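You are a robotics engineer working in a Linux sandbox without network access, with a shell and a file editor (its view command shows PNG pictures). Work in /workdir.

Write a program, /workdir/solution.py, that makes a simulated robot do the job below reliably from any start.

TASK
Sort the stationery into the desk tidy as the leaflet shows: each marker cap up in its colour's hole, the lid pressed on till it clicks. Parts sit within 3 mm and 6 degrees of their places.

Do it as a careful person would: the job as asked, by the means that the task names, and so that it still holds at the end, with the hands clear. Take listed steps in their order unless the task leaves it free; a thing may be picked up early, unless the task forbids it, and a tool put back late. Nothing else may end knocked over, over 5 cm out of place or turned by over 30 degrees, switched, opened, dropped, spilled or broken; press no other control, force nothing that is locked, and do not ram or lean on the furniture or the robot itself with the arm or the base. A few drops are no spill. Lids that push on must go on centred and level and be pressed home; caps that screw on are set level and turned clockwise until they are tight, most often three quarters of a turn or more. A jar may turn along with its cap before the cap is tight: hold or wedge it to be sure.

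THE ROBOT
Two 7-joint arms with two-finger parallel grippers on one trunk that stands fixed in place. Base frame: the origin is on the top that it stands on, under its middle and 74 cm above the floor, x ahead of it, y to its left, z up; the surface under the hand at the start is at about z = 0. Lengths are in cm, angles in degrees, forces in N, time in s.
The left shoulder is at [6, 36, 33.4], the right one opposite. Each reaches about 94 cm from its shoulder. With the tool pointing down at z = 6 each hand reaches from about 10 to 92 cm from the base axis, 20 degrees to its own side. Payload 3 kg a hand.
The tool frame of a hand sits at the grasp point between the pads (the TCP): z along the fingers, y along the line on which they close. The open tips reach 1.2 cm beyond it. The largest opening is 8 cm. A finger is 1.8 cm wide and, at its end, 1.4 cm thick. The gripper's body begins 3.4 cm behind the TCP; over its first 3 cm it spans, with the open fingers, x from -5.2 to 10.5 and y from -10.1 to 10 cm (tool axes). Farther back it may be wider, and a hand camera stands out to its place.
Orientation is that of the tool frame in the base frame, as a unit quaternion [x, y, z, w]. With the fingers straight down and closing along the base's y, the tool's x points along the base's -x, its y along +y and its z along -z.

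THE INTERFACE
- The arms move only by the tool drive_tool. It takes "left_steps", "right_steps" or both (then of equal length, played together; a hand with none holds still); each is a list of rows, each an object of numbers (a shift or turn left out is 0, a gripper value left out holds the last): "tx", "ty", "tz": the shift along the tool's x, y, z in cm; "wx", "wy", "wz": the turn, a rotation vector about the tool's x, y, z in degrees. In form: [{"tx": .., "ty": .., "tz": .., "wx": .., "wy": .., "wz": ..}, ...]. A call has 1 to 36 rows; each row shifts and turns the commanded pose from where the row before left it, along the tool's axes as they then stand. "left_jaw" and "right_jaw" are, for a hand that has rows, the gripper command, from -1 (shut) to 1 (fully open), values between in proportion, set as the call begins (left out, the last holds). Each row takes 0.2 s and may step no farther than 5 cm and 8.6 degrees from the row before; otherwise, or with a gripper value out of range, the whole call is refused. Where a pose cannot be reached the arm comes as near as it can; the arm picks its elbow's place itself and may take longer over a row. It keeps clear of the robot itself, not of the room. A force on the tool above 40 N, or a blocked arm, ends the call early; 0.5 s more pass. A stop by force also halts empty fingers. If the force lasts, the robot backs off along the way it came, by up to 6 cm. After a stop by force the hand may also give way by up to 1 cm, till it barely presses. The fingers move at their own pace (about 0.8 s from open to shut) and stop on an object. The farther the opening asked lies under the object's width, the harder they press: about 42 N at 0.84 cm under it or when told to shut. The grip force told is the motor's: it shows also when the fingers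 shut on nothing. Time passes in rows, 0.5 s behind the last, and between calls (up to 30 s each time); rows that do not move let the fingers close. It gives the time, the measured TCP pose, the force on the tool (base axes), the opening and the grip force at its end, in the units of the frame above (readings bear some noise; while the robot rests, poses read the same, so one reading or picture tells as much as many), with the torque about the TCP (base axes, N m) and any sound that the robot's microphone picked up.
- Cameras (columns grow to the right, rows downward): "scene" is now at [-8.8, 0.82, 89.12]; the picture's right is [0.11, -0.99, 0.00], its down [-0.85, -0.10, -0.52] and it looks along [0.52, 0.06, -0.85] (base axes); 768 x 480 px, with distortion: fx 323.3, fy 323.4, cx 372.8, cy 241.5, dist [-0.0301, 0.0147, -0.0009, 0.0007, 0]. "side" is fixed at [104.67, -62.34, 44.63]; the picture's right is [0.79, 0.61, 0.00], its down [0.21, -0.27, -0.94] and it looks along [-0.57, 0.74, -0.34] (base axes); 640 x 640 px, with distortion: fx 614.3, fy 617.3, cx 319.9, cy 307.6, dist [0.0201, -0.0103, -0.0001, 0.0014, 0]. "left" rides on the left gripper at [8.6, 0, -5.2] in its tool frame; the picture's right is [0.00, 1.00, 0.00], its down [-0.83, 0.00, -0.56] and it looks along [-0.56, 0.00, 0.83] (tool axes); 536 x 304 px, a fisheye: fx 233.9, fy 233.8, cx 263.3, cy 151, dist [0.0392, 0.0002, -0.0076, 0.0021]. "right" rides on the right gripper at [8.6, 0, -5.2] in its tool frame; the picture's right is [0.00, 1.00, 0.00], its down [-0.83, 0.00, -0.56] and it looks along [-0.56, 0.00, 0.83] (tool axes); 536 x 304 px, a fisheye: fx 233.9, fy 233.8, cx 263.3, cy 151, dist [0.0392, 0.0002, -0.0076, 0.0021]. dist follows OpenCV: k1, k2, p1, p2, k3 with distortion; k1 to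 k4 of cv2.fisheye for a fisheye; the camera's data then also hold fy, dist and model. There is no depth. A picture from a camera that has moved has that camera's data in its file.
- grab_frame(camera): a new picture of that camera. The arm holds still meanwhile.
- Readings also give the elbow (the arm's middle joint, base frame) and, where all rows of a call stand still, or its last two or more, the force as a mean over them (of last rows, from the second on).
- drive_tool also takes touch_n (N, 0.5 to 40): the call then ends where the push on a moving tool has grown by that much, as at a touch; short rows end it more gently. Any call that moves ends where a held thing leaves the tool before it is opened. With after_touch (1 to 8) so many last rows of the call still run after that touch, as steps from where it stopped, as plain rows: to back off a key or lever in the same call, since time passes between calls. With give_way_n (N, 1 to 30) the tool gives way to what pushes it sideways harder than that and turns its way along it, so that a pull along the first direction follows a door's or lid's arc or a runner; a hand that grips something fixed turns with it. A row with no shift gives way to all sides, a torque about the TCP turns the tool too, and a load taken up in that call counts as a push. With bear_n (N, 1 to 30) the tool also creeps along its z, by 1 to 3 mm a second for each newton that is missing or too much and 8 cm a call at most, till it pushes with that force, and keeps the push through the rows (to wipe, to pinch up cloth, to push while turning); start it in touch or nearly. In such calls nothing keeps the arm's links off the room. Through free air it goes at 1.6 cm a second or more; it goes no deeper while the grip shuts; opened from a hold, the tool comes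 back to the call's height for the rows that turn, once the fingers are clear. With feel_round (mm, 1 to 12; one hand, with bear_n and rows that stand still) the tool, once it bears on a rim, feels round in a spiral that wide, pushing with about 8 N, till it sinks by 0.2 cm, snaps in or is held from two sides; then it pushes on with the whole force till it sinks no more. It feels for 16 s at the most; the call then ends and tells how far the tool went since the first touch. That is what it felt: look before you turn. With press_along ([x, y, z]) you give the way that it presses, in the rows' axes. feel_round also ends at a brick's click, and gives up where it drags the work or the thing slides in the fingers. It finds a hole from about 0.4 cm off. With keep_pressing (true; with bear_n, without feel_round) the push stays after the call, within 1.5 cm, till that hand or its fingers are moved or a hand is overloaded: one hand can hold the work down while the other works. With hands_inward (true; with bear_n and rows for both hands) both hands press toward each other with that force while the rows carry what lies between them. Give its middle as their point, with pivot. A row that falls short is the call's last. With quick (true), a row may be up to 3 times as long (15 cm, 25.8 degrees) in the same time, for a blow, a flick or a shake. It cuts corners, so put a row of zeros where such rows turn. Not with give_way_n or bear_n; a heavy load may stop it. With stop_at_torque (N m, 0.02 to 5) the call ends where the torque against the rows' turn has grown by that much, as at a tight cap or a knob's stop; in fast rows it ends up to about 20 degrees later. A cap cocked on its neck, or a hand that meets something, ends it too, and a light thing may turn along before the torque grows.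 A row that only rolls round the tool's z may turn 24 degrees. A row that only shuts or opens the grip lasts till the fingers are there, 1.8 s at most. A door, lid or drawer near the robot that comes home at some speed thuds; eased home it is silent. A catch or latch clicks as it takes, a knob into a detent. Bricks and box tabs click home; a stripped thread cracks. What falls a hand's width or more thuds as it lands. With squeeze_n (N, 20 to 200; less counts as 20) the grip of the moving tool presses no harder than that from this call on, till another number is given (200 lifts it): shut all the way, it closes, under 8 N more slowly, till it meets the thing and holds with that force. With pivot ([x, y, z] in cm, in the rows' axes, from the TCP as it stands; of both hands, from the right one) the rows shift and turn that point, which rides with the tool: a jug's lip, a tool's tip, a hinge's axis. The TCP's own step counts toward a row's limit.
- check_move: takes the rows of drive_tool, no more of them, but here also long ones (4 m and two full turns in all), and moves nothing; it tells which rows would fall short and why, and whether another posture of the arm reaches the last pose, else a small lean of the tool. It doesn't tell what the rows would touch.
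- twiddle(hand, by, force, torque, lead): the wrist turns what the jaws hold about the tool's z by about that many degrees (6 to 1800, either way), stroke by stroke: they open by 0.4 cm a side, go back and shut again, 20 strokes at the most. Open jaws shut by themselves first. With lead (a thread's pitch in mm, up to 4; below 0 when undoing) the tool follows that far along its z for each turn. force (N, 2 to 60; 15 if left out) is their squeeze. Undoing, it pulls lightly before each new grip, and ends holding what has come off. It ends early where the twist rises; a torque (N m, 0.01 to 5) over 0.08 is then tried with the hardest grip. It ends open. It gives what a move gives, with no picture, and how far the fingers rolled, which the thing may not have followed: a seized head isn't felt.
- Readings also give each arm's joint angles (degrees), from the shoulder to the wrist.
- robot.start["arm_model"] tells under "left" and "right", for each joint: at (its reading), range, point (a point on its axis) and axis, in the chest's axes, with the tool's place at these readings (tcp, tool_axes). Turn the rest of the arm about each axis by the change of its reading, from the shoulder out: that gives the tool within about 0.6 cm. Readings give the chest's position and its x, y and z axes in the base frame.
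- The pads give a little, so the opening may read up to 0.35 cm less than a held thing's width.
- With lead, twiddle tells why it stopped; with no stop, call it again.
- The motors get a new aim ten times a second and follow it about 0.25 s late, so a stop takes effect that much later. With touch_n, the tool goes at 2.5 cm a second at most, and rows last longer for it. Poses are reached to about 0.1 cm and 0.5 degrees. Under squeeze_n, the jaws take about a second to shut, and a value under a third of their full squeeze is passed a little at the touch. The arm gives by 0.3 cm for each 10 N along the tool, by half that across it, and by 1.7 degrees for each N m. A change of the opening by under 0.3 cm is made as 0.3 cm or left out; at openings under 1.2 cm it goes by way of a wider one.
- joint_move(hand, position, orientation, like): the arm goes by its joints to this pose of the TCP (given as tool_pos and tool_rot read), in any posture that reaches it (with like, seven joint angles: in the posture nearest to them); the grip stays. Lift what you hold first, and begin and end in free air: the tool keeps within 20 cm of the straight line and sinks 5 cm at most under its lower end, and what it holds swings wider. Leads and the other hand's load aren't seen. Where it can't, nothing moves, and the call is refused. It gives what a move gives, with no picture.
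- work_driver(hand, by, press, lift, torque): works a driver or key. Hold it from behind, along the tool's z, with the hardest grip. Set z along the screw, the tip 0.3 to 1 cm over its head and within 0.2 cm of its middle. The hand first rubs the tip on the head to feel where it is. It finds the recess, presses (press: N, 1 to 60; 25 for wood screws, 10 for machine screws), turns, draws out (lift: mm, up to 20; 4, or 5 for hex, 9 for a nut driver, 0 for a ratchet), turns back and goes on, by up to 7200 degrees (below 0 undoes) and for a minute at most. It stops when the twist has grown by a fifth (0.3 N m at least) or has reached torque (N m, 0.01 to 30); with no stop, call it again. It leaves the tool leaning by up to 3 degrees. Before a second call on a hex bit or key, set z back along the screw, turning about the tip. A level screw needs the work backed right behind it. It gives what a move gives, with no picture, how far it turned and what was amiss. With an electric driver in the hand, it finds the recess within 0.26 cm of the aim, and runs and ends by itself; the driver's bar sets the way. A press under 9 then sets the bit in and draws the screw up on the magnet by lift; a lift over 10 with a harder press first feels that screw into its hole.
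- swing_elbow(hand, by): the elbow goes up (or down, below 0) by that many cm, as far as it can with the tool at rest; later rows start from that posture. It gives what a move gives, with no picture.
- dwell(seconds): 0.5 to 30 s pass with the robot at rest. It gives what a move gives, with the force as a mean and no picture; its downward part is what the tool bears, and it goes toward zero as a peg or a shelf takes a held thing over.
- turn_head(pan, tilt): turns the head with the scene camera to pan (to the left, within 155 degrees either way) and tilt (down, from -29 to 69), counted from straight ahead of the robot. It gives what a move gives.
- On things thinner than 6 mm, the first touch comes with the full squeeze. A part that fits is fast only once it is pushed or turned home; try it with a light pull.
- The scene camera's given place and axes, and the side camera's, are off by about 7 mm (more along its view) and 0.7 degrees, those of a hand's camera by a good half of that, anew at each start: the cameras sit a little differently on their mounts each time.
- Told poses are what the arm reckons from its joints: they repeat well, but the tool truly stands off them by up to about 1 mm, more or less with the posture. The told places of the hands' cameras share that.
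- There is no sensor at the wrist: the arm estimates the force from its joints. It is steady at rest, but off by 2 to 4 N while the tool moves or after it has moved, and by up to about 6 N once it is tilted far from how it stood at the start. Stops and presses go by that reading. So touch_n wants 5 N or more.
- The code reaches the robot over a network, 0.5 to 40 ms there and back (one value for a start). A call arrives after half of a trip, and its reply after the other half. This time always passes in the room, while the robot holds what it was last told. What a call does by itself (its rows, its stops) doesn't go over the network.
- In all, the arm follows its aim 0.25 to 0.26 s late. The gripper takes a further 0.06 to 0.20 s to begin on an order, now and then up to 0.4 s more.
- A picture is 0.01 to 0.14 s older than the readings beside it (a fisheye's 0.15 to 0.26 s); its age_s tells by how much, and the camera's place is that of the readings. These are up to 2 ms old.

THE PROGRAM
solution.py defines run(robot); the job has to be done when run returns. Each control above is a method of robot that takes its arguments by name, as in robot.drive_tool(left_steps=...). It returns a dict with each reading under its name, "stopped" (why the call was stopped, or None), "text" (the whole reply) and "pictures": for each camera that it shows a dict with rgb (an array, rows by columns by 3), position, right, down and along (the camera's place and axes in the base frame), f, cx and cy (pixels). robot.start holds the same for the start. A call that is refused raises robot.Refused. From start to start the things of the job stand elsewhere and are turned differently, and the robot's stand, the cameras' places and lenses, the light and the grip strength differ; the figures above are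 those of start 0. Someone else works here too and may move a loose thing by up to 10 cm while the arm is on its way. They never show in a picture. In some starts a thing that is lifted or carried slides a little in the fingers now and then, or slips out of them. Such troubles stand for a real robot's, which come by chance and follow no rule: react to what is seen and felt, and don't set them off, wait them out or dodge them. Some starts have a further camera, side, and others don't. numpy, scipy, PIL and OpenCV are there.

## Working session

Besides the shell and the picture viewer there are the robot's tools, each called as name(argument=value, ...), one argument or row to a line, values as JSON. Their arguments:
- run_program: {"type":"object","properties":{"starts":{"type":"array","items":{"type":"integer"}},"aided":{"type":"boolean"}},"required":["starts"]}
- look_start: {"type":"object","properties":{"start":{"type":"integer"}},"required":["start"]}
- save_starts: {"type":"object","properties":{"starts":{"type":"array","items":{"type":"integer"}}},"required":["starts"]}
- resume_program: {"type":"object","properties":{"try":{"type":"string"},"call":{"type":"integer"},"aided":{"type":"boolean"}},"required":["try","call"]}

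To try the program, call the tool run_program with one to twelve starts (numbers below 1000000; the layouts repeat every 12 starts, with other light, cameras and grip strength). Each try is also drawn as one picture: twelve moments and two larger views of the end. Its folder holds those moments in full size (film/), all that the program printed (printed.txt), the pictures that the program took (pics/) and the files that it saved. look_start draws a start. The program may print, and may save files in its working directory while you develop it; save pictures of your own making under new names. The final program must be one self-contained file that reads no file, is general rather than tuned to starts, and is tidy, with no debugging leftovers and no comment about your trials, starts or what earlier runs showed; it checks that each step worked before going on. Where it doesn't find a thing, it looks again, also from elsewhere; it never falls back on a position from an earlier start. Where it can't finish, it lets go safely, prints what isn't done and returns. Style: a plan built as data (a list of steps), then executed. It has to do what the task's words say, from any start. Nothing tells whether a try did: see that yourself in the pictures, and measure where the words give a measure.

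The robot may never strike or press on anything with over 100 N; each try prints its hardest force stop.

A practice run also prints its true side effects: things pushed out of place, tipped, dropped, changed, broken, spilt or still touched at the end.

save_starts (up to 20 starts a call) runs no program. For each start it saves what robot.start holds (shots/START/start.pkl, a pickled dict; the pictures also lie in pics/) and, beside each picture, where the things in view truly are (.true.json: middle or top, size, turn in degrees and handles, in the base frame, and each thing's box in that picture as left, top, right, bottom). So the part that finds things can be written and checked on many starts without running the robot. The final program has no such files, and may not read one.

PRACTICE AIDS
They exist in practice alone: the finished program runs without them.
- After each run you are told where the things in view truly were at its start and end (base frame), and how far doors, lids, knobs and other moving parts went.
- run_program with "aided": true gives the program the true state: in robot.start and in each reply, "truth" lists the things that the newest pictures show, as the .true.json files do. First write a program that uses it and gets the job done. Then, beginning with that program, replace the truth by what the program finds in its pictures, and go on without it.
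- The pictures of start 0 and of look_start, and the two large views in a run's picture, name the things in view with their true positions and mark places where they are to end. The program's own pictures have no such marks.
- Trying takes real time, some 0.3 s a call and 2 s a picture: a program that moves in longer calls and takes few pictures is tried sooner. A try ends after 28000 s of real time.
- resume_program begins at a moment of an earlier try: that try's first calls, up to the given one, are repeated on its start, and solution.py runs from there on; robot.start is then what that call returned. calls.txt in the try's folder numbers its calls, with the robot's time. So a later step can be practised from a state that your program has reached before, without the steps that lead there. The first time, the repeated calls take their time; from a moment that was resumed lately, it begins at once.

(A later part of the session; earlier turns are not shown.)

```bash
cd /workdir && sed -n 1,290p src/50_job.py
```

```text
# ---------------------------------------------------------------- carrying it out

CLOSE = spread(0.1, 0.08, 0.15, 0.15)
HELD = np.r_[0.08, 0.02, 0.05, np.radians([0.7, 0.15, 0.15])]
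SLID = np.r_[0.5, 0.02, 0.5, np.radians([0.7, 7, 0.3])]
BACK, AWAY = shift(z=-7), shift(z=-14)
MEETING = 56, 0, 34
HAND_OVER, DRAG = 13, 55  # what it costs to pass a thing to the other hand, and to drag it into the open first
GIVE = 0.07  # by how much a thing that is slid lags behind the fingertips
ROUNDS, ATTEMPTS = 3, 4


class Job:
    def __init__(self, robot):
        self.robot, self.room = robot, Room()
        self.hands = [Hand(robot, side) for side in HALVES]
        self.busy, self.shunned, self.done = self.hands[0], [], set()

    # ------------------------------------------------------------ moving

    def other(self, hand):
        return self.hands[hand is self.hands[0]]

    def park(self, hand):
        place = shift(57, 3 + 48 * hand.sign, 32) @ DOWN
        if gap(hand.pose, place)[0] > 1:
            self.travel(hand, place)

    def use(self, hand):
        """Make room for a hand: the other one goes aside."""
        self.busy = self.other(hand)
        self.park(self.busy)
        self.busy = hand

    def route(self, hand, goal):
        """The lowest way to a pose that is clear: straight up, over by the joints, straight down."""
        final = hand.chain.posture(goal)
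        if final is None:
            raise Trouble("a pose is out of reach")
        load = (hand.load, hand.load.grip) if hand.load else ()
        hull = np.vstack([hand_body(8)[1], *([apply(hand.load.grip, hand.load.shape.hull)] if load else [])])
        ways, (low, top) = [], sorted([hand.pose[2, 3], goal[2, 3]])
        for height in [*np.arange(top, 48, 2.5), *np.arange(top - 2.5, low, -2.5), low]:
            ends = [shift(z=max(0, height - pose[2, 3])) @ pose for pose in (hand.pose, goal)]
            first, last = hand.chain.solve(ends[0], hand.joints, 8), hand.chain.solve(ends[1], final)
            if first is None:
                first = hand.chain.solve(ends[0], hand.joints)
            if first is None or last is None:
                continue
            postures = np.linspace(first, last, 2 + int(np.abs(last - first).max() / 4))
            poses = [ends[0], *(hand.chain.pose(joints) for joints in postures[1:-1]), ends[1]]
            room = min(min(self.room.clearance(pose, hand.opening, *load), self.room.elbow_room(hand.chain.limbs(joints)) + 1,
                           apply(pose, hull)[:, 2].min() - 4.5) for pose, joints in zip(poses, postures))
            ways.append((room, poses, last))
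            if room > 2:
                break
        if not ways:
            raise Trouble("there is no way to a pose")
        return max(ways, key=lambda way: way[0])[1:]

    def travel(self, hand, goal):
        poses, joints = self.route(hand, goal)
        hand.drive(poses[:1], 2.5, rest=0)
        hand.drive(poses[1:-1:2] + poses[-1:], 3.0 if hand.load else 4.0)
        if np.abs(hand.joints - joints).max() > 30 or gap(hand.pose, poses[-1])[0] > 1:
            high = shift(z=max(0, (34 if hand.load else 26) - poses[-1][2, 3])) @ poses[-1]
            hand.drive([shift(z=high[2, 3] - hand.pose[2, 3]) @ hand.pose])
            hand.repose(high, joints)
        hand.drive([goal], 2.0, rest=2)

    # ------------------------------------------------------------ looking

    def look_from(self, hand, pose, opening):
        self.use(hand)
        self.travel(hand, pose)
        if abs(hand.opening - opening) > 0.3:
            hand.jaws(opening)
        return hand.picture()

    def sweep(self):
        """Pictures of the whole bench: those from straight above, and the others."""
        above, aslant = [], []
        for hand in self.hands:
            for x, y, yaw, pitch, distance in SURVEY:
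                pose = hand.aim((x, HALVES[hand.side] + hand.sign * y, 0), hand.sign * yaw, pitch, distance)
                if hand.chain.posture(pose) is not None and not hand.load:
                    (aslant if yaw else above).append(self.look_from(hand, pose, 8))
        return above, aslant

    def circle(self, point, distance=24, pitch=22):
        """Pictures of a place from three sides; the less the pitch, the more aslant."""
        def reluctance(hand):
            return hand.load is not None, abs(HALVES[hand.side] - point[1]) + 4 * self.effort(hand, hand.aim(point, 0, pitch, distance + 4))

        hand, views = min(self.hands, key=reluctance), []
        for yaw in (0, -80, -160):
            poses = (hand.aim(point, hand.sign * yaw, pitch, distance + more) for more in range(0, 13, 2))
            pose = next((pose for pose in poses if self.room.clearance(pose, 8) > 1 and self.effort(hand, pose) < 10), None)
            if pose is not None:
                views.append(self.look_from(hand, pose, 8))
        if not views:
            raise Trouble("a place can't be looked at")
        return views

    def behold(self, point, top):
        """Close pictures of a place in the tidy from three sides, trued on the tidy after it has been trued on them."""
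        views, base = self.circle([*point[:2], top], 17, 22 if top < 8 else 0), self.room["base"]
        with self.room.as_one(base):
            self.room.refine(base, views, spread(0.2, 0.005, 0.05, 0.7))
        for view in views:
            self.room.align(view, self.room.tidy(), CLOSE, CLOSE)
        return views

    def confirm(self, thing, chart):
        """Search a chart for a thing and look from close by where it seems to be; True if it is there."""
        fits = [(SURE, None, thing.shape)]
        for thing.pose, thing.shape in self.room.hunt(thing, chart):
            views = self.circle(thing.middle, 20)
            self.room.tell_apart(thing, views + chart.views)
            self.room.refine(thing, views, FREE)
            height = thing.middle[2] - apply(thing.shape.rests[0], thing.shape.middle)[2]
            merit = self.room.rest(thing, views, shift(z=min(FLOORS, key=lambda z: abs(z - height))))
            fits.append((merit, thing.pose, thing.shape))
            if merit > PLAIN:
                break
        _, thing.pose, thing.shape = max(fits, key=lambda fit: fit[0])
        return thing.pose is not None

    def find(self, thing, near=None, views=None):
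        """Look for a thing: round a place if there is one, else or then all over the bench."""
        if near is not None and self.confirm(thing, Chart.around(views or self.circle([*near[:2], 2]), near)):
            return
        if not self.confirm(thing, Chart(sum(self.sweep(), []), *BEYOND)):
            raise Trouble(f"the {thing.name} isn't to be seen")

    def review(self, point, views):
        """Find anew the tidy and the loose things round a place, where pictures no longer show them as they were."""
        base = self.room["base"]
        with self.room.as_one(base):
            if self.room.upset(base, views):
                self.room.search(base, Chart.around(views, base.middle), [shift(z=BOARD)], LEVEL)
        for thing in (self.room[step.thing] for step in PLAN):
            loose = thing.pose is not None and not thing.hand and not thing.parent
            if loose and np.linalg.norm(thing.middle[:2] - point[:2]) < 18 and self.room.upset(thing, views):
                before = thing.pose, thing.shape
                thing.pose, thing.shape = next(iter(self.room.hunt(thing, Chart.around(views, thing.middle))), before)

    # ------------------------------------------------------------ choosing

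    def seats(self, step):
        """The poses in which a thing is in its place."""
        parent = self.room[step.parent].like(self.room["base"].pose)
        return [parent @ step.place @ spin for spin in self.room[step.thing].shape.spins]

    def seat_like(self, step, pose):
        return min(self.seats(step), key=lambda seat: gap(seat, pose)[1])

    def error(self, step):
        """How far a thing is from its place, and by what angle."""
        thing = self.room[step.thing]
        seat = self.seat_like(step, thing.pose)
        angle = lean(inverse(seat) @ thing.pose) if thing.shape.turns > 4 else gap(seat, thing.pose)[1]
        return np.linalg.norm(step.weights * (apply(inverse(seat), thing.middle) - thing.shape.middle)), angle

    def headroom(self, step, tool, grasp):
        """How far above a pose the hand has to stay to be clear, shut and opened, and how clear it is on its way down."""
        height, least, skip = step.depth + 1, 5.0, [self.room[step.thing]]
        for lower in np.linspace(height, 0, 1 + int(height / (0.1 if step.fall else 1.0))):
            room = min(self.room.clearance(shift(z=lower) @ tool, opening, skip=skip) for opening in (grasp.width, grasp.loose))
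            if room < 0.13:
                break
            height, least = lower, min(least, room)
        return height, least

    def effort(self, hand, tool):
        joints = hand.chain.posture(tool)
        if joints is None or hand.chain.margin(joints) < 4:
            return np.inf
        room = self.room.elbow_room(hand.chain.limbs(joints))
        return hand.chain.effort(joints) + 2 * max(0, 2 - room) + 20 * (room < 0)

    def ways_in(self, step, hand, grasp, grip):
        """What each way of setting a held thing in its place costs, and the seat that it ends in."""
        ways, skip = [], [self.room[step.thing]]
        for count, seat in enumerate(self.seats(step) if grasp.direct else ()):
            tool = seat @ inverse(grip)
            if self.room.clearance(shift(z=step.fall) @ tool, grasp.loose, skip=skip) > 0 and self.effort(hand, tool) < np.inf:
                height, room = self.headroom(step, tool, grasp)
                if height <= step.fall:
                    ways.append((self.effort(hand, tool) + height + (0 if height else 2 * max(0, 1 - room)), count))
        return ways

    def second_grasp(self, step, giver, held, grip):
        """The best grasp in which the other hand can take a thing over, if there is one, and what setting it in so costs."""
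        taker, costs, best = self.other(giver), {}, (np.inf, None, np.inf)
        for grasp in step.grasps:
            if grasp.direct and grasp.width:
                poses = (shift(z=out) @ grip @ grasp.pose @ shift(z=-back) for out, back in ((0, 0), (0, 3), (0, 8), (3, 0), (8, 0)))
                room = min(apart(hand_body(held.loose), hand_body(grasp.wide), pose) for pose in poses)
                if room > 0.8:
                    costs[grasp] = grasp.cost + 3 * max(0, 3 - room) + 2.5 * self.shunned.count((taker, grasp))
        for grasp in sorted(costs, key=costs.get):
            if costs[grasp] + 5 < best[0]:
                way = self.way_cost(step, taker, grasp)
                best = min(best, (costs[grasp] + way, grasp, way), key=lambda choice: choice[0]) if way < 18 else best
        return best[1:]

    def way_cost(self, step, hand, grasp):
        return min(self.ways_in(step, hand, grasp, inverse(grasp.pose)), default=[np.inf])[0]

    def nearly(self, step):
        return np.less(self.error(step), (1.3, 25)).all()

    def choose(self, step):
        """The hand and the grasp that suit a step best."""
        thing, starts, best = self.room[step.thing], [], (np.inf, None, None)
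        floor, drag = min(thing.foot, BOARD) - 0.15, 0 if self.nearly(step) else DRAG
        for grasp in step.grasps:
            tool = thing.pose @ grasp.pose
            if tool[2, 2] < (0.3 if grasp.width else -0.9) and apply(tool, hand_body(grasp.wide)[1])[:, 2].min() > floor:
                further = HAND_OVER * (not grasp.direct) if grasp.width else drag
                starts.append((grasp.cost + 4 * (1 + tool[2, 2]) + further, grasp, tool))
        for least, grasp, tool in sorted(starts, key=lambda start: start[0]):
            if least > best[0]:
                break
            room = min(self.room.clearance(tool @ shift(z=-back), grasp.wide, skip=[thing]) for back in (0.2, 0.6, 2, 4.5, 7))
            for hand in self.hands if room > 0 else ():
                cost = least + self.effort(hand, tool) + 5 * max(0, 0.8 - room) + 2.5 * self.shunned.count((hand, grasp))
                if grasp.width and cost < best[0]:
                    way, handed = self.way_cost(step, hand, grasp), cost + HAND_OVER * grasp.direct
                    if way == np.inf and handed + 3 < best[0]:
                        cost, way = handed, self.second_grasp(step, hand, grasp, inverse(grasp.pose))[1]
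                    cost += way
                best = min(best, (cost, hand, grasp), key=lambda choice: choice[0])
        if best[1] is None:
            raise Trouble(f"there is no way to take the {thing.name} to its place")
        return best[1:]

    def meeting(self, tools):
        """The pose in front of the robot in which both hands reach a thing best; each tool is given in the thing's frame."""
        across = turning(sum(hand.sign * apply(tool, -20 * Z) for hand, tool in tools.items()), Y)
        middle = np.mean([tool[:3, 3] for tool in tools.values()], 0)
        poses = [shift(*MEETING) @ turn(Y, angle) @ across @ shift(*-middle) for angle in range(0, 360, 20)]
        return min(poses, key=lambda pose: sum(self.effort(hand, pose @ tool @ back) for hand, tool in tools.items() for back in (shift(), AWAY)))

    def vantage(self, hand, tool, sights):
        """Of the poses from which a hand may look, the easiest and clearest; a load held by its side goes out of the way."""
        def cost(sight):
            room = self.room.clearance(tool @ sight, hand.opening, hand.load, hand.load.grip)
            return self.effort(hand, tool @ sight) - room - sight[1, 3] * hand.load.grip[1, 3] / 4

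        return tool @ min(sights, key=cost)

    # ------------------------------------------------------------ handling

    def approach(self, step):
        """Bring a hand to where it sees the thing ahead of its fingers; gives the hand and the pose in which it takes it."""
        thing = self.room[step.thing]
        for second_look in range(4):
            if thing.pose is None:
                self.find(thing)
            views = self.circle(thing.middle, 20) if step.wary else []
            hand, grasp = self.choose(step)
            self.use(hand)
            hand.grasp, middle, before = grasp, thing.middle, thing.pose
            views.append(self.look_from(hand, before @ grasp.pose @ BACK, grasp.wide))
            if grasp.width:
                self.room.search(thing, Chart.around(views, middle, 13), [thing.stand], LEVEL)
                if thing.pose is None or not second_look and self.room.upset(thing, views[-1:]):
                    self.find(thing, middle)
                    continue
            thing.pose = thing.like(before)
            if np.less(gap(before, thing.pose), (0.8, 6)).all():
                return hand, thing.pose @ grasp.pose
        raise Trouble(f"the {thing.name} isn't where it was seen")

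    def pick(self, step, hand, tool):
        thing, grasp = self.room[step.thing], hand.grasp
        hand.drive([tool @ shift(z=-2.5)], 2.0)
        hand.settle(tool @ shift(z=-2.5))
        grounded = apply(tool, [0, 0, 1.2])[2] < thing.foot + 0.15
        if hand.feel(tool @ shift(z=0.3 * grounded), 0.3) and thing.middle[2] > thing.foot + 0.3:
            hand.drive([hand.pose @ shift(z=-0.1)])
        short = apply(inverse(hand.pose), tool[:3, 3])[2]
        if short < 0.5:
            hand.jaws(0)
        if short >= 0.5 or not hand.holds():
            hand.back_off(grasp.wide)
            raise Trouble(f"the fingers didn't get hold of the {thing.name}")
        way = (step.depth + 1.5) * thing.pose[:3, 2] if self.error(step)[0] < 1.5 else 5 * Z
```

```bash
cd /workdir && sed -n 291,560p src/50_job.py
```

```text
        thing.grip = thing.first_grip = shift(z=short) @ inverse(grasp.pose)
        thing.origin = thing.pose
        thing.hand, thing.parent, hand.load = hand, None, thing
        hand.drive([shift(*1.2 * unit(way)) @ hand.pose], 0.4, rest=0)
        hand.drive([shift(*way) @ hand.pose], 1.5)

    def slide(self, step, hand, tool):
        """With the shut fingertips on its top, set right a thing that lies a little off its place, or drag it into the open."""
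        thing = self.room[step.thing]
        goal = self.seat_like(step, thing.pose) if self.nearly(step) else self.room.way_out(thing) @ thing.pose
        hand.settle(tool @ shift(z=-1))
        if hand.feel(tool @ shift(z=0.5), 0.1):
            hand.drive([], rest=4, bear_n=7)
            way = goal @ inverse(thing.pose)
            give = shift(*GIVE * unit(apply(way, thing.middle) - thing.middle)[:2])
            hand.drive([give @ way @ hand.pose], max(0.05, gap(goal, thing.pose)[0] / 25), rest=2, bear_n=7)
            thing.pose = goal
        hand.back_off(0)
        if not self.nearly(step):
            self.find(thing, thing.middle)

    def hand_over(self, step):
        """Pass a thing to the other hand, which takes it so that it can set it in."""
        thing = self.room[step.thing]
        giver, taker = thing.hand, self.other(thing.hand)
        taker.grasp = self.second_grasp(step, giver, giver.grasp, thing.grip)[0]
        if taker.grasp is None:
            self.give_up(giver, "can't be set in as it was held")
        tools = {taker: taker.grasp.pose, giver: inverse(thing.grip)}
        meeting = self.meeting(tools)
        self.use(giver)
        for hand in (giver, taker):
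            self.travel(hand, meeting @ tools[hand] @ AWAY)
        giver.drive([meeting @ tools[giver]], 2.0, rest=3)
        tool = giver.pose @ thing.grip @ taker.grasp.pose
        try:
            taker.drive([tool @ shift(z=-3)], 1.5, opening=taker.grasp.wide)
            taker.settle(tool @ shift(z=-3))
            taker.feel(tool, 0.3)
            taker.jaws(0)
            if not taker.holds():
                raise Trouble(f"the other hand didn't get hold of the {thing.name}")
            thing.grip = thing.first_grip = inverse(taker.pose) @ tool @ inverse(taker.grasp.pose)
            thing.hand, taker.load, giver.load, self.busy = taker, thing, None, taker
        finally:
            empty = self.other(thing.hand)
            empty.back_off(empty.grasp.loose)
            empty.drive([empty.pose @ BACK], 2.0)
        upright = DOWN @ thing.grip
        thing.origin = shift(*apply(thing.origin, thing.shape.middle)[:2], BOARD - apply(upright, thing.shape.hull)[:, 2].min()) @ upright

    def check_grip(self, step, hand, view, bumped):
        """See whether the load sits as it was taken, has sunk by its weight or has swung; one far off is taken anew."""
        thing, fits, down = hand.load, [], -hand.pose[2, :3] * (1, 0, 1)
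        firm = HELD * (0.3 if step.wary else 1, 1, 1, 1, 1, 1)
        sunk = firm + np.r_[0.45 * np.abs(down), 0, 0, 0]
        for depth, doubt, handicap in ((0, firm, 0), (0.9, sunk, 0.17), (0, SLID, 0.03 if bumped else 0.28)):
            thing.grip = shift(*depth * down) @ thing.first_grip
            self.room.refine(thing, [view], doubt)
            edges, colours, count = self.room.support(thing, [view])
            edges = (edges * count + 3) / (count + 5)
            fits.append((edges + 0.3 * colours - handicap, edges, handicap, thing.grip))
        _, edges, handicap, thing.grip = max(fits, key=lambda fit: fit[0])
        distance, angle = gap(inverse(thing.first_grip), inverse(thing.grip))
        if (edges < 0.4 or distance > 0.8 or angle > 12) and self.lay_loose(thing):
            thing.grip = thing.first_grip
            self.give_up(hand, "doesn't sit in the hand as it should")
        if handicap and not bumped:
            thing.first_grip = thing.grip

    def line_up(self, step, hand, drift, bumped):
        """See how the thing sits in the hand and where its place is; gives the drift of the arm from that place."""
        parent, view = self.room[step.parent], hand.picture(drift)
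        self.check_grip(step, hand, view, bumped)
        self.room.align(view, self.room.tidy(), CLOSE, CLOSE)
        edges, _, counts = np.transpose([self.room.support(part, [view]) for part in self.room.tidy()])
        if counts.sum() > 2 * ENOUGH and np.average(edges, weights=counts) < 0.55:
            raise Trouble("the tidy isn't where it was")
        before = parent.pose
        if self.room.support(parent, [view])[2] > ENOUGH:
            self.room.fit({parent: spread(0.03, 0.005, 0.05, 0.2)}, [view], [parent], (3, 2))
        seen, parent.pose = parent.pose, before
        return view.drift @ seen @ inverse(before)

    def put(self, step):
        thing = self.room[step.thing]
        if not self.ways_in(step, thing.hand, thing.hand.grasp, thing.grip):
            self.hand_over(step)
        hand, hover, thing.shape = thing.hand, shift(z=max(step.depth, step.fall) + 1), SHAPES[thing.name]
        ways = self.ways_in(step, hand, hand.grasp, thing.grip)
        if not ways:
            self.give_up(hand, "can't be set in as it was held")
        seat = self.seats(step)[min(ways)[1]]
        self.use(hand)
        for entry in step.entries:
            self.travel(hand, self.vantage(hand, hover @ seat @ inverse(thing.grip), step.sights))
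            drift = shift()
            for _ in range(2):
                drift = self.line_up(step, hand, drift, entry is not step.entries[0])
                tools = [drift @ seat @ pose @ inverse(thing.grip) for pose in entry]
                hand.settle(hover @ tools[-1])
            height, hand.clicked = min(self.headroom(step, seat @ inverse(thing.grip), hand.grasp)[0], step.fall), False
            if self.lower(step, hand, tools, height) and (not step.press or hand.press()):
                hand.drop()
                thing.pose = seat
                return hand.back_off(hand.grasp.loose)
            hand.drive([hover @ tools[-1]], 1.0, rest=2)
        if self.lay_loose(thing):
            self.give_up(hand, "doesn't go in")
        raise Trouble(f"the {thing.name} doesn't go in")

    def lower(self, step, hand, tools, height):
        """Lower a thing into its place, or to a height above it; False if it is held up."""
        *way, tool = tools
        if way:
            hand.drive(way[:1], 0.5, rest=2)
            if hand.feel(way[1], 0.2):
                return False
            hand.drive(way[2:], 0.15, rest=2)
        if height:
            touched = hand.feel(shift(z=height) @ tool, 0.3)
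        else:
            touched = step.depth > 2 and hand.feel(shift(z=1) @ tool, 0.4)
            touched = touched or hand.feel(shift(z=-0.25) @ tool, 0.2)
        return not touched or hand.pose[2, 3] - tool[2, 3] < (height + 0.3 if height else min(0.7, step.depth / 2))

    def lay_loose(self, thing):
        """Whether a thing was taken from the bare board or bench, where it can be laid again."""
        return apply(thing.origin, thing.shape.hull)[:, 2].min() < BOARD + 0.25

    def give_up(self, hand, why):
        """Put the load back, to take it anew."""
        name = hand.load.name
        self.put_back(hand)
        raise Trouble(f"the {name} {why}")

    def put_back(self, hand):
        """Set the load down where it was taken from."""
        thing = hand.load
        tool = thing.origin @ inverse(thing.grip)
        self.use(hand)
        self.travel(hand, shift(z=3) @ tool)
        self.set_down(hand, shift(z=-0.3) @ tool)

    def set_down(self, hand, tool):
        hand.feel(tool)
        hand.drop()
        hand.back_off(hand.grasp.loose)

    def seated(self, step, views, slack=0.3):
        """Whether the pictures show a thing in its place; one that has room there may lie off it by the slack."""
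        thing = self.room[step.thing]
        thing.parent, thing.shape = None, SHAPES[thing.name]
        self.room.refine(thing, views, spread(0.2, 0.2, 1.5, 2))
        merit = self.room.rest(thing, views, self.seats(step)[0], [shift()], 0.15)
        distance, angle = self.error(step)
        if merit < SURE or distance > (0.4 if step.snug else slack) or angle > 4:
            return False
        if step.snug:
            thing.pose = blend(self.seat_like(step, thing.pose), thing.pose, 0.5)
        thing.parent = self.room[step.parent]
        return True

    def inspect(self, step, slack):
        """Make sure that a thing is in its place; if it isn't, find where it is."""
        thing = self.room[step.thing]
        views = self.behold(thing.middle, apply(thing.pose, thing.shape.hull)[:, 2].max())
        if self.seated(step, views, slack):
            return True
        print(f"{step.thing}: not in its place")
        if self.room.merit(thing, views) < SURE + 0.1 and self.room.refine(thing, views, spread(0.5, 0.5, 5, 6)) < SURE + 0.1:
            self.find(thing, thing.middle, views)
        return False

    def recover(self, step):
        """After a trouble: get the hand clear and look round anew, first for what has fallen, which may be in its place."""
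        hand, thing = self.busy, self.room[step.thing]
        hand.drive([], rest=3)
        lost = hand.load and not hand.holds()
        if lost:
            hand.drop()
            hand.jaws(hand.grasp.loose)
        hand.drive([shift(z=5) @ hand.pose], 1.5)
        if self.room["base"].pose is None:
            return
        near = (self.room["base"] if thing.hand or thing.pose is None else thing).middle
        if lost:
            thing.pose = self.seats(step)[0]
        views = self.circle([*near[:2], 2])
        found = lost and self.confirm(thing, Chart.around(views, near))
        self.review(near, views)
        if lost and not found:
            self.find(thing, near, views)

    def do(self, step):
        """Carry out one step; True if its thing is seen in its place after it."""
        thing, troubled = self.room[step.thing], False
        for attempt in range(ATTEMPTS + 1):
            try:
                if troubled:
                    self.recover(step)
                troubled = False
                if self.room["base"].pose is None:
                    self.room.survey(*self.sweep())
                if self.room["base"].pose is None:
                    raise Trouble("the base isn't to be seen")
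                if not thing.hand:
                    if thing.pose is not None and self.error(step)[0] < 0.5 and self.inspect(step, 0.13 + 0.04 * attempt):
                        return True
                    if attempt == ATTEMPTS:
                        break
                    hand, tool = self.approach(step)
                    (self.pick if hand.grasp.width else self.slide)(step, hand, tool)
                if thing.hand:
                    self.put(step)
            except Trouble as trouble:
                print(f"{step.thing}: {trouble}")
                self.shunned.append((self.busy, self.busy.grasp))
                troubled = True
        return False

    def complete(self, stage):
        """Carry out the steps of a stage; one that fails is tried again after the others."""
        steps = [step for step in PLAN if step.stage == stage]
        for step in ROUNDS * steps:
            if step not in self.done and self.do(step):
                self.done.add(step)
        return self.done.issuperset(steps)

    def recheck(self, stage):
        """Look again at the things of a stage, and do over what has been upset."""
        steps, views = [step for step in PLAN if step.stage == stage], []
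        with contextlib.suppress(Trouble):
            views = self.behold(self.room[steps[0].parent].middle, 14)
        for step in steps:
            before = self.room[step.thing].pose
            if not self.seated(step, views):
                self.room[step.thing].pose = before
                self.done.remove(step)
        return self.complete(stage)

    def finish(self):
        """Let go of what is still held, and take both hands away."""
        for hand in self.hands:
            with contextlib.suppress(Trouble):
                if hand.load:
                    self.put_back(hand)
            with contextlib.suppress(Trouble):
                if hand.load:
                    self.set_down(hand, shift(z=-hand.pose[2, 3]) @ hand.pose)
            with contextlib.suppress(Trouble):
                self.park(hand)

    def run(self):
        try:
            for stage, earlier in {step.stage: step.recheck for step in PLAN}.items():
                if not self.complete(stage) or earlier and not self.recheck(earlier):
                    break
        finally:
            self.finish()
            left = [step.thing for step in PLAN if step not in self.done]
            print("Not done: " + ", ".join(left) if left else "Everything is in its place.")


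def run(robot):
    Job(robot).run()
```

```bash
cd /workdir && awk 'length>130{print FILENAME":"FNR": "length}' src/*.py; python3 -m pyflakes solution.py 2>&1 | head; cat dev/wrap.py; cat dev/sub.py; cat dev/drop.py; cat dev/sm.py
```

```text
src/10_geometry.py:100: 131
src/20_shapes.py:26: 131
src/20_shapes.py:42: 131
src/25_vision.py:259: 134
src/25_vision.py:341: 134
src/25_vision.py:428: 135
src/25_vision.py:542: 139
src/35_hand.py:51: 132
src/35_hand.py:93: 134
src/40_plan.py:34: 138
src/40_plan.py:48: 131
src/40_plan.py:65: 145
src/40_plan.py:94: 139
src/40_plan.py:102: 131
src/50_job.py:93: 140
src/50_job.py:198: 133
src/50_job.py:244: 146
src/50_job.py:340: 138
python3.13: No module named pyflakes


# ======================================================================== practice log
import time as _time, pickle as _pickle, traceback as _tb
np.set_printoptions(precision=2, suppress=True, linewidth=220)
_log = open('log.txt', 'w'); _S = dict(truth={}, t=0, calls=0, pic=0, all={})
def L(*a): print('%4d %6.1f' % (_S['calls'], _S['t']), *a, file=_log, flush=True)
def _fmt(T): return 'None' if T is None else '%s y%.1f l%.1f' % (T[:3, 3].round(2), heading(T), lean(T))
_NAMES = {'bamboo base':'base','mesh pot':'pot','marker grid':'grid','frosted case':'case','frosted lid':'lid','slotted block':'holder','big pink clip':'pink clip','big green clip':'green clip','memo block':'block','divider':'divider'}
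def _truth(thing):
    c = [t for t in _S['truth'] if (_NAMES.get(t['name'], t['name'].replace(' flipchart', '')) in (thing.name, thing.name.split()[-1]))]
    if not c or (thing.pose is None and not thing.hand): return ''
    P = thing.hand.pose @ thing.grip if thing.hand else thing.pose
    m = apply(P, thing.shape.middle - ([0, 0, .3] if 'clip' in thing.name else 0))
    t = min(c, key=lambda t: np.linalg.norm(m - t['centre'])); per = 360 / thing.shape.turns if 'marker' not in thing.name else 360
    return 'TRUE d%s dy%.1f tilt%s' % ((m - t['centre']).round(2), (heading(P) - t['yaw'] + per / 2) % per - per / 2, t['tilt'])
class _Robot:
    def __init__(s, r): s.r = r; s.start = r.start; s.Refused = r.Refused
    def __getattr__(s, n):
        def f(**k):
            r = getattr(s.r, n)(**k); _S['calls'] += 1; _S['t'] = r.get('time', _S['t'])
            if n == 'grab_frame' and 'truth' in r: _S['truth'] = r['truth']
            if n == 'joint_move': L('   joint_move', k['hand'], np.array(k['like']))
            heard = [l for l in r['text'].split('\n') if l.startswith('heard')]
            if r.get('stopped') or heard:
                h = 'left' if 'left_steps' in k or k.get('hand') == 'left' else 'right'
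                L('   stop', 'touch' if 'asked' in (r.get('stopped') or '') else (r.get('stopped') or '')[:160], heard, r.get(h + '_tool_pos'), r.get(h + '_wrist_force'), r.get(h + '_opening'), r.get(h + '_joint angles') if 'asked' not in (r.get('stopped') or 'asked') else '')
            return r
        return f
def _wrap(cls, name, after=None, before=None):
    f = getattr(cls, name)
    def g(s, *a, **k):
        if before: before(s, *a, **k)
        r = f(s, *a, **k)
        if after: after(s, r, *a, **k)
        return r
    setattr(cls, name, g)
def _overlay(room, v, name, things=None):
    im = cv2.resize(np.clip(v.image * 1.15, 0, 255).astype(np.uint8)[..., ::-1], None, fx=1.5, fy=1.5, interpolation=cv2.INTER_CUBIC)
    for s in room.sights([v], things or room.known(), 3):
        for p, m, t in zip(s.pixel, *s.misses()):
            q = np.rint((p + .5) * 1.5 - .5).astype(int); im[q[1]:q[1] + 2, q[0]:q[0] + 2] = (0, 255, 0) if t > .3 and abs(m) < 1.2 else (0, 255, 255) if t > .3 else (0, 0, 255)
    cv2.imwrite('o%03d_%s.jpg' % (_S['calls'], name.replace(' ', '')), im)
_states = []
def _pic(s, r, *a):
    _S['view'] = r; room = _S['job'].room
    _states.append(dict(call=_S['calls'], side=s.side, opening=s.opening, mount=s.mount, tool=s.pose, truth=_S['truth'], step=_S.get('step'),
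        things={n: (t.pose, t.hand and t.hand.side, t.grip, t.first_grip, t.parent and t.parent.name) for n, t in room.things.items()}))
_wrap(Hand, 'picture', _pic)
_wrap(Hand, 'jaws', lambda s, r, o: L('   jaws', o, s.opening, s.pose[:3, 3]))
def _tr(s, r, t, *a): _S['trials'] = [(round(float(x[0]), 2), round(float(x[1]), 2)) for x in r]
_wrap(Room, 'trials', _tr)
_wrap(Room, 'search', lambda s, r, t, *a, **k: L('  search', t.name, r, _fmt(t.pose), _S['trials'][:6], _truth(t)))
_wrap(Room, 'hunt', lambda s, r, t, *a, **k: L('  hunt', t.name, [(apply(p, h.middle).round(1), round(lean(p))) for p, h in r], sorted(_S['trials'])[::-1][:1]))
_wrap(Job, 'confirm', lambda s, r, t, c: (L('  confirm', t.name, r, _fmt(t.pose), _truth(t)), _overlay(s.room, _S['view'], 'confirm' + t.name)))
_wrap(Job, 'hand_over', lambda s, r, st: L(' handed over', s.busy.side, s.busy.grasp.pose[:3, 3], s.busy.grasp.pose[:3, 2], s.busy.pose[:3, 3]), lambda s, st: L(' hand over'))
_wrap(Job, 'slide', lambda s, r, st, h, t: L(' slid', _fmt(s.room[st.thing].pose)))
_D = [1, 1, 1, 57, 57, 57]
_wrap(Room, 'survey', lambda s, r, a, b: ([L('mount', v.hand.side, to_twist(v.hand.mount) * _D) for v in (a[0], a[-1])], [L('  found', t.name, _fmt(t.pose), '' if t.pose is None else round(s.merit(t, a + b), 2), _truth(t)) for t in s.things.values()]))
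_wrap(Job, 'choose', lambda s, r, st, *a: L(' choose', st.thing, r[0].side, st.grasps.index(r[1]), r[1].pose[:3, 3], r[1].width, 'tilt %.0f' % (180 - lean(s.room[st.thing].pose @ r[1].pose)), r[0].chain.posture(s.room[st.thing].pose @ r[1].pose).round()))
_wrap(Job, 'route', lambda s, r, h, g: _S.update(route=r))
_wrap(Job, 'travel', lambda s, r, h, g: L('   travel', h.side, g[:3, 3], 'via %.0f' % _S['route'][0][-1][2, 3], h.joints.round().astype(int), 'dev %d' % np.abs(h.joints - h.chain.posture(g)).max(), 'elbow %.1f' % s.room.elbow_room(h.chain.limbs(h.joints))))
_wrap(Job, 'approach', lambda s, r, st, *a: (L(' approach', _fmt(s.room[st.thing].pose), to_twist(_S['view'].offset) * _D, _truth(s.room[st.thing])), _overlay(s.room, _S['view'], 'pre' + st.thing)))
def _lu(s, dr, st, hand, *a):
    t = hand.load; p = s.room[st.parent]; r = _S['view']; at = shift(*t.pose[:3, 3]) if 0 else shift(*p.middle); _states[-1].update(drift=dr, fitted=t.grip)
    L('  line_up grip', to_twist(t.grip @ hand.grasp.pose) * _D, np.round(s.room.support(t, [r]), 2), _truth(t), '| parent', np.round(s.room.support(p, [r]), 2), _truth(p), 'drift', to_twist(inverse(at) @ dr @ at) * _D); _overlay(s.room, r, 'hover' + st.thing)
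_wrap(Job, 'line_up', _lu)
_wrap(Job, 'lower', lambda s, r, st, h, tool, height: L('  lower', r, 'entry', len(tool), 'height %.2f' % height, h.pose[:3, 3] - tool[-1][:3, 3]))
_wrap(Job, 'error', lambda s, r, st: _S.update(err=r))
def _ins(s, r, st, views, *a):
    t = s.room[st.thing]; L(' seated', st.thing, r, len(views), np.round(_S['err'], 2), to_twist(inverse(min(s.seats(st), key=lambda p: gap(p, t.pose)[1])) @ t.pose) * _D, np.round(s.room.support(t, views), 2), _truth(t))
    if views: _overlay(s.room, views[-1], 'done' + st.thing)
_wrap(Job, 'seated', _ins)
_wrap(Job, 'do', before=lambda s, st: (L('=====', st.thing), _S.update(step=st.thing)))
_print = print; _LIMIT = 8
def print(*a, **k):
    _print(*a, **k)
    if 'file' not in k:
        L('PRINT', *a); _S['prints'] = _S.get('prints', 0) + 1
        if _S['prints'] == _LIMIT: raise RuntimeError('enough')
def run(robot):
    t0 = _time.process_time()
    try: _S['job'] = Job(_Robot(robot)); _S['job'].run()
    except Exception: L(_tb.format_exc()); _print(_tb.format_exc()[-700:])
    _pickle.dump(_states, open('states.pkl', 'wb'))
    L('cpu', _time.process_time() - t0)
def sub(f,*pairs):
    f='/workdir/'+f; s=open(f).read()
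    for a,b in zip(pairs[::2],pairs[1::2]):
        assert s.count(a)==1,(f,a,s.count(a))
        s=s.replace(a,b)
    open(f,'w').write(s)
def between(f,a,b,new):
    f='/workdir/'+f; s=open(f).read(); i=s.index(a); j=s.index(b,i) if b else len(s)
    open(f,'w').write(s[:i]+new+s[j:])


# ======================================================================== practice: let each thing fall once, on purpose
_LIMIT = 200
_END = False; _WHICH = None; _STAGES = None; ROUNDS = 2; ATTEMPTS = 3
#SETTINGS
_dropped = set(); _drive = Hand.drive; _travel = Job.travel; _dice = None
def _dropping_travel(s, hand, goal):
    global _dice
    name = hand.load and hand.load.name
    if not name or name in _dropped or (_WHICH and not any(w in name for w in _WHICH)): return _travel(s, hand, goal)
    _dice = _dice or np.random.default_rng(int(abs(s.robot.start['left_tool_pos'][0] * 1000 + s.robot.start['right_tool_pos'][1] * 77 + s.robot.start['pictures']['left']['rgb'].sum())))
    _dropped.add(name); poses, joints = s.route(hand, goal)
    way, at = [], hand.pose
    for p in poses:
        n = max(1, int(np.ceil(gap(at, p)[0] / 2.5))); way += [blend(at, p, (k + 1) / n) for k in range(n)]; at = p
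    length = np.cumsum([gap(a, b)[0] for a, b in zip([hand.pose] + way, way)])
    k = min(int(np.searchsorted(length, length[-1] - _dice.uniform(2, 16) if _END else _dice.uniform(0, 24))), len(way) - 1)
    if k: hand.drive(way[:k], 3.0, rest=0)
    L(' DROP', name, k, len(way), hand.pose[:3, 3])
    hand.drive(way[k:k + 2], 3.0, rest=3, opening=min(8, hand.grasp.width + 2.5))
    hand.jaws(0)
    raise Trouble('dropped on purpose')
Job.travel = _dropping_travel
def _run_all(s):
    for stage in _STAGES or range(1, 10):
        if not s.complete(stage):
            L(' FAILED', [st.thing for st in PLAN if st.stage == stage and st not in s.done])
            if stage in (1, 2, 4): break
    s.finish(); print('left', [st.thing for st in PLAN if st not in s.done and st.stage in (_STAGES or range(10))])
Job.run = _run_all
_print0 = _print
_print = lambda *a, **k: _print0(*a, **k) if 'file' in k or a[0] == 'left' or 'Traceback' in str(a[0]) or 'File' in str(a[0]) else None
import sys,re,glob
for pat in sys.argv[1:]:
  for f in sorted(glob.glob('/workdir/runs/%s*/log.txt'%pat)):
    out=[]
    for l in open(f):
        w=l.split()
        if len(w)<3: continue
        if w[2]=='=====': out.append('| '+''.join(x[:3] for x in w[3:5]))
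        elif w[2]=='lower':
            z=float(re.findall(r'(-?[\d.]+)\s*\]',l)[-1]); out.append(('ok' if w[3]=='True' else 'X')+('c' if w[5]!='1' else '')+('%.1f'%z if w[3]!='True' else ''))
        elif w[2]=='seated' and 'False' in l: m=re.search(r'False (\d) \[\s*([\d.]+)',l); out.append('S%s:%s'%m.groups())
        elif w[2]=='PRINT' and 'not in its' not in l and 'Everything' not in l: out.append('!%s(%s)'%(w[0],l.split(': ',1)[-1][:45].strip()))
        elif w[2]=='search' and 'False' in l: out.append('lost')
        elif 'Traceback' in l: out.append('CRASH')
    s=' '.join(out); s=re.sub(r'\| \w+ ok (?=\|)','. ',s+' |')
    print(f.split('/')[-2],s)
```

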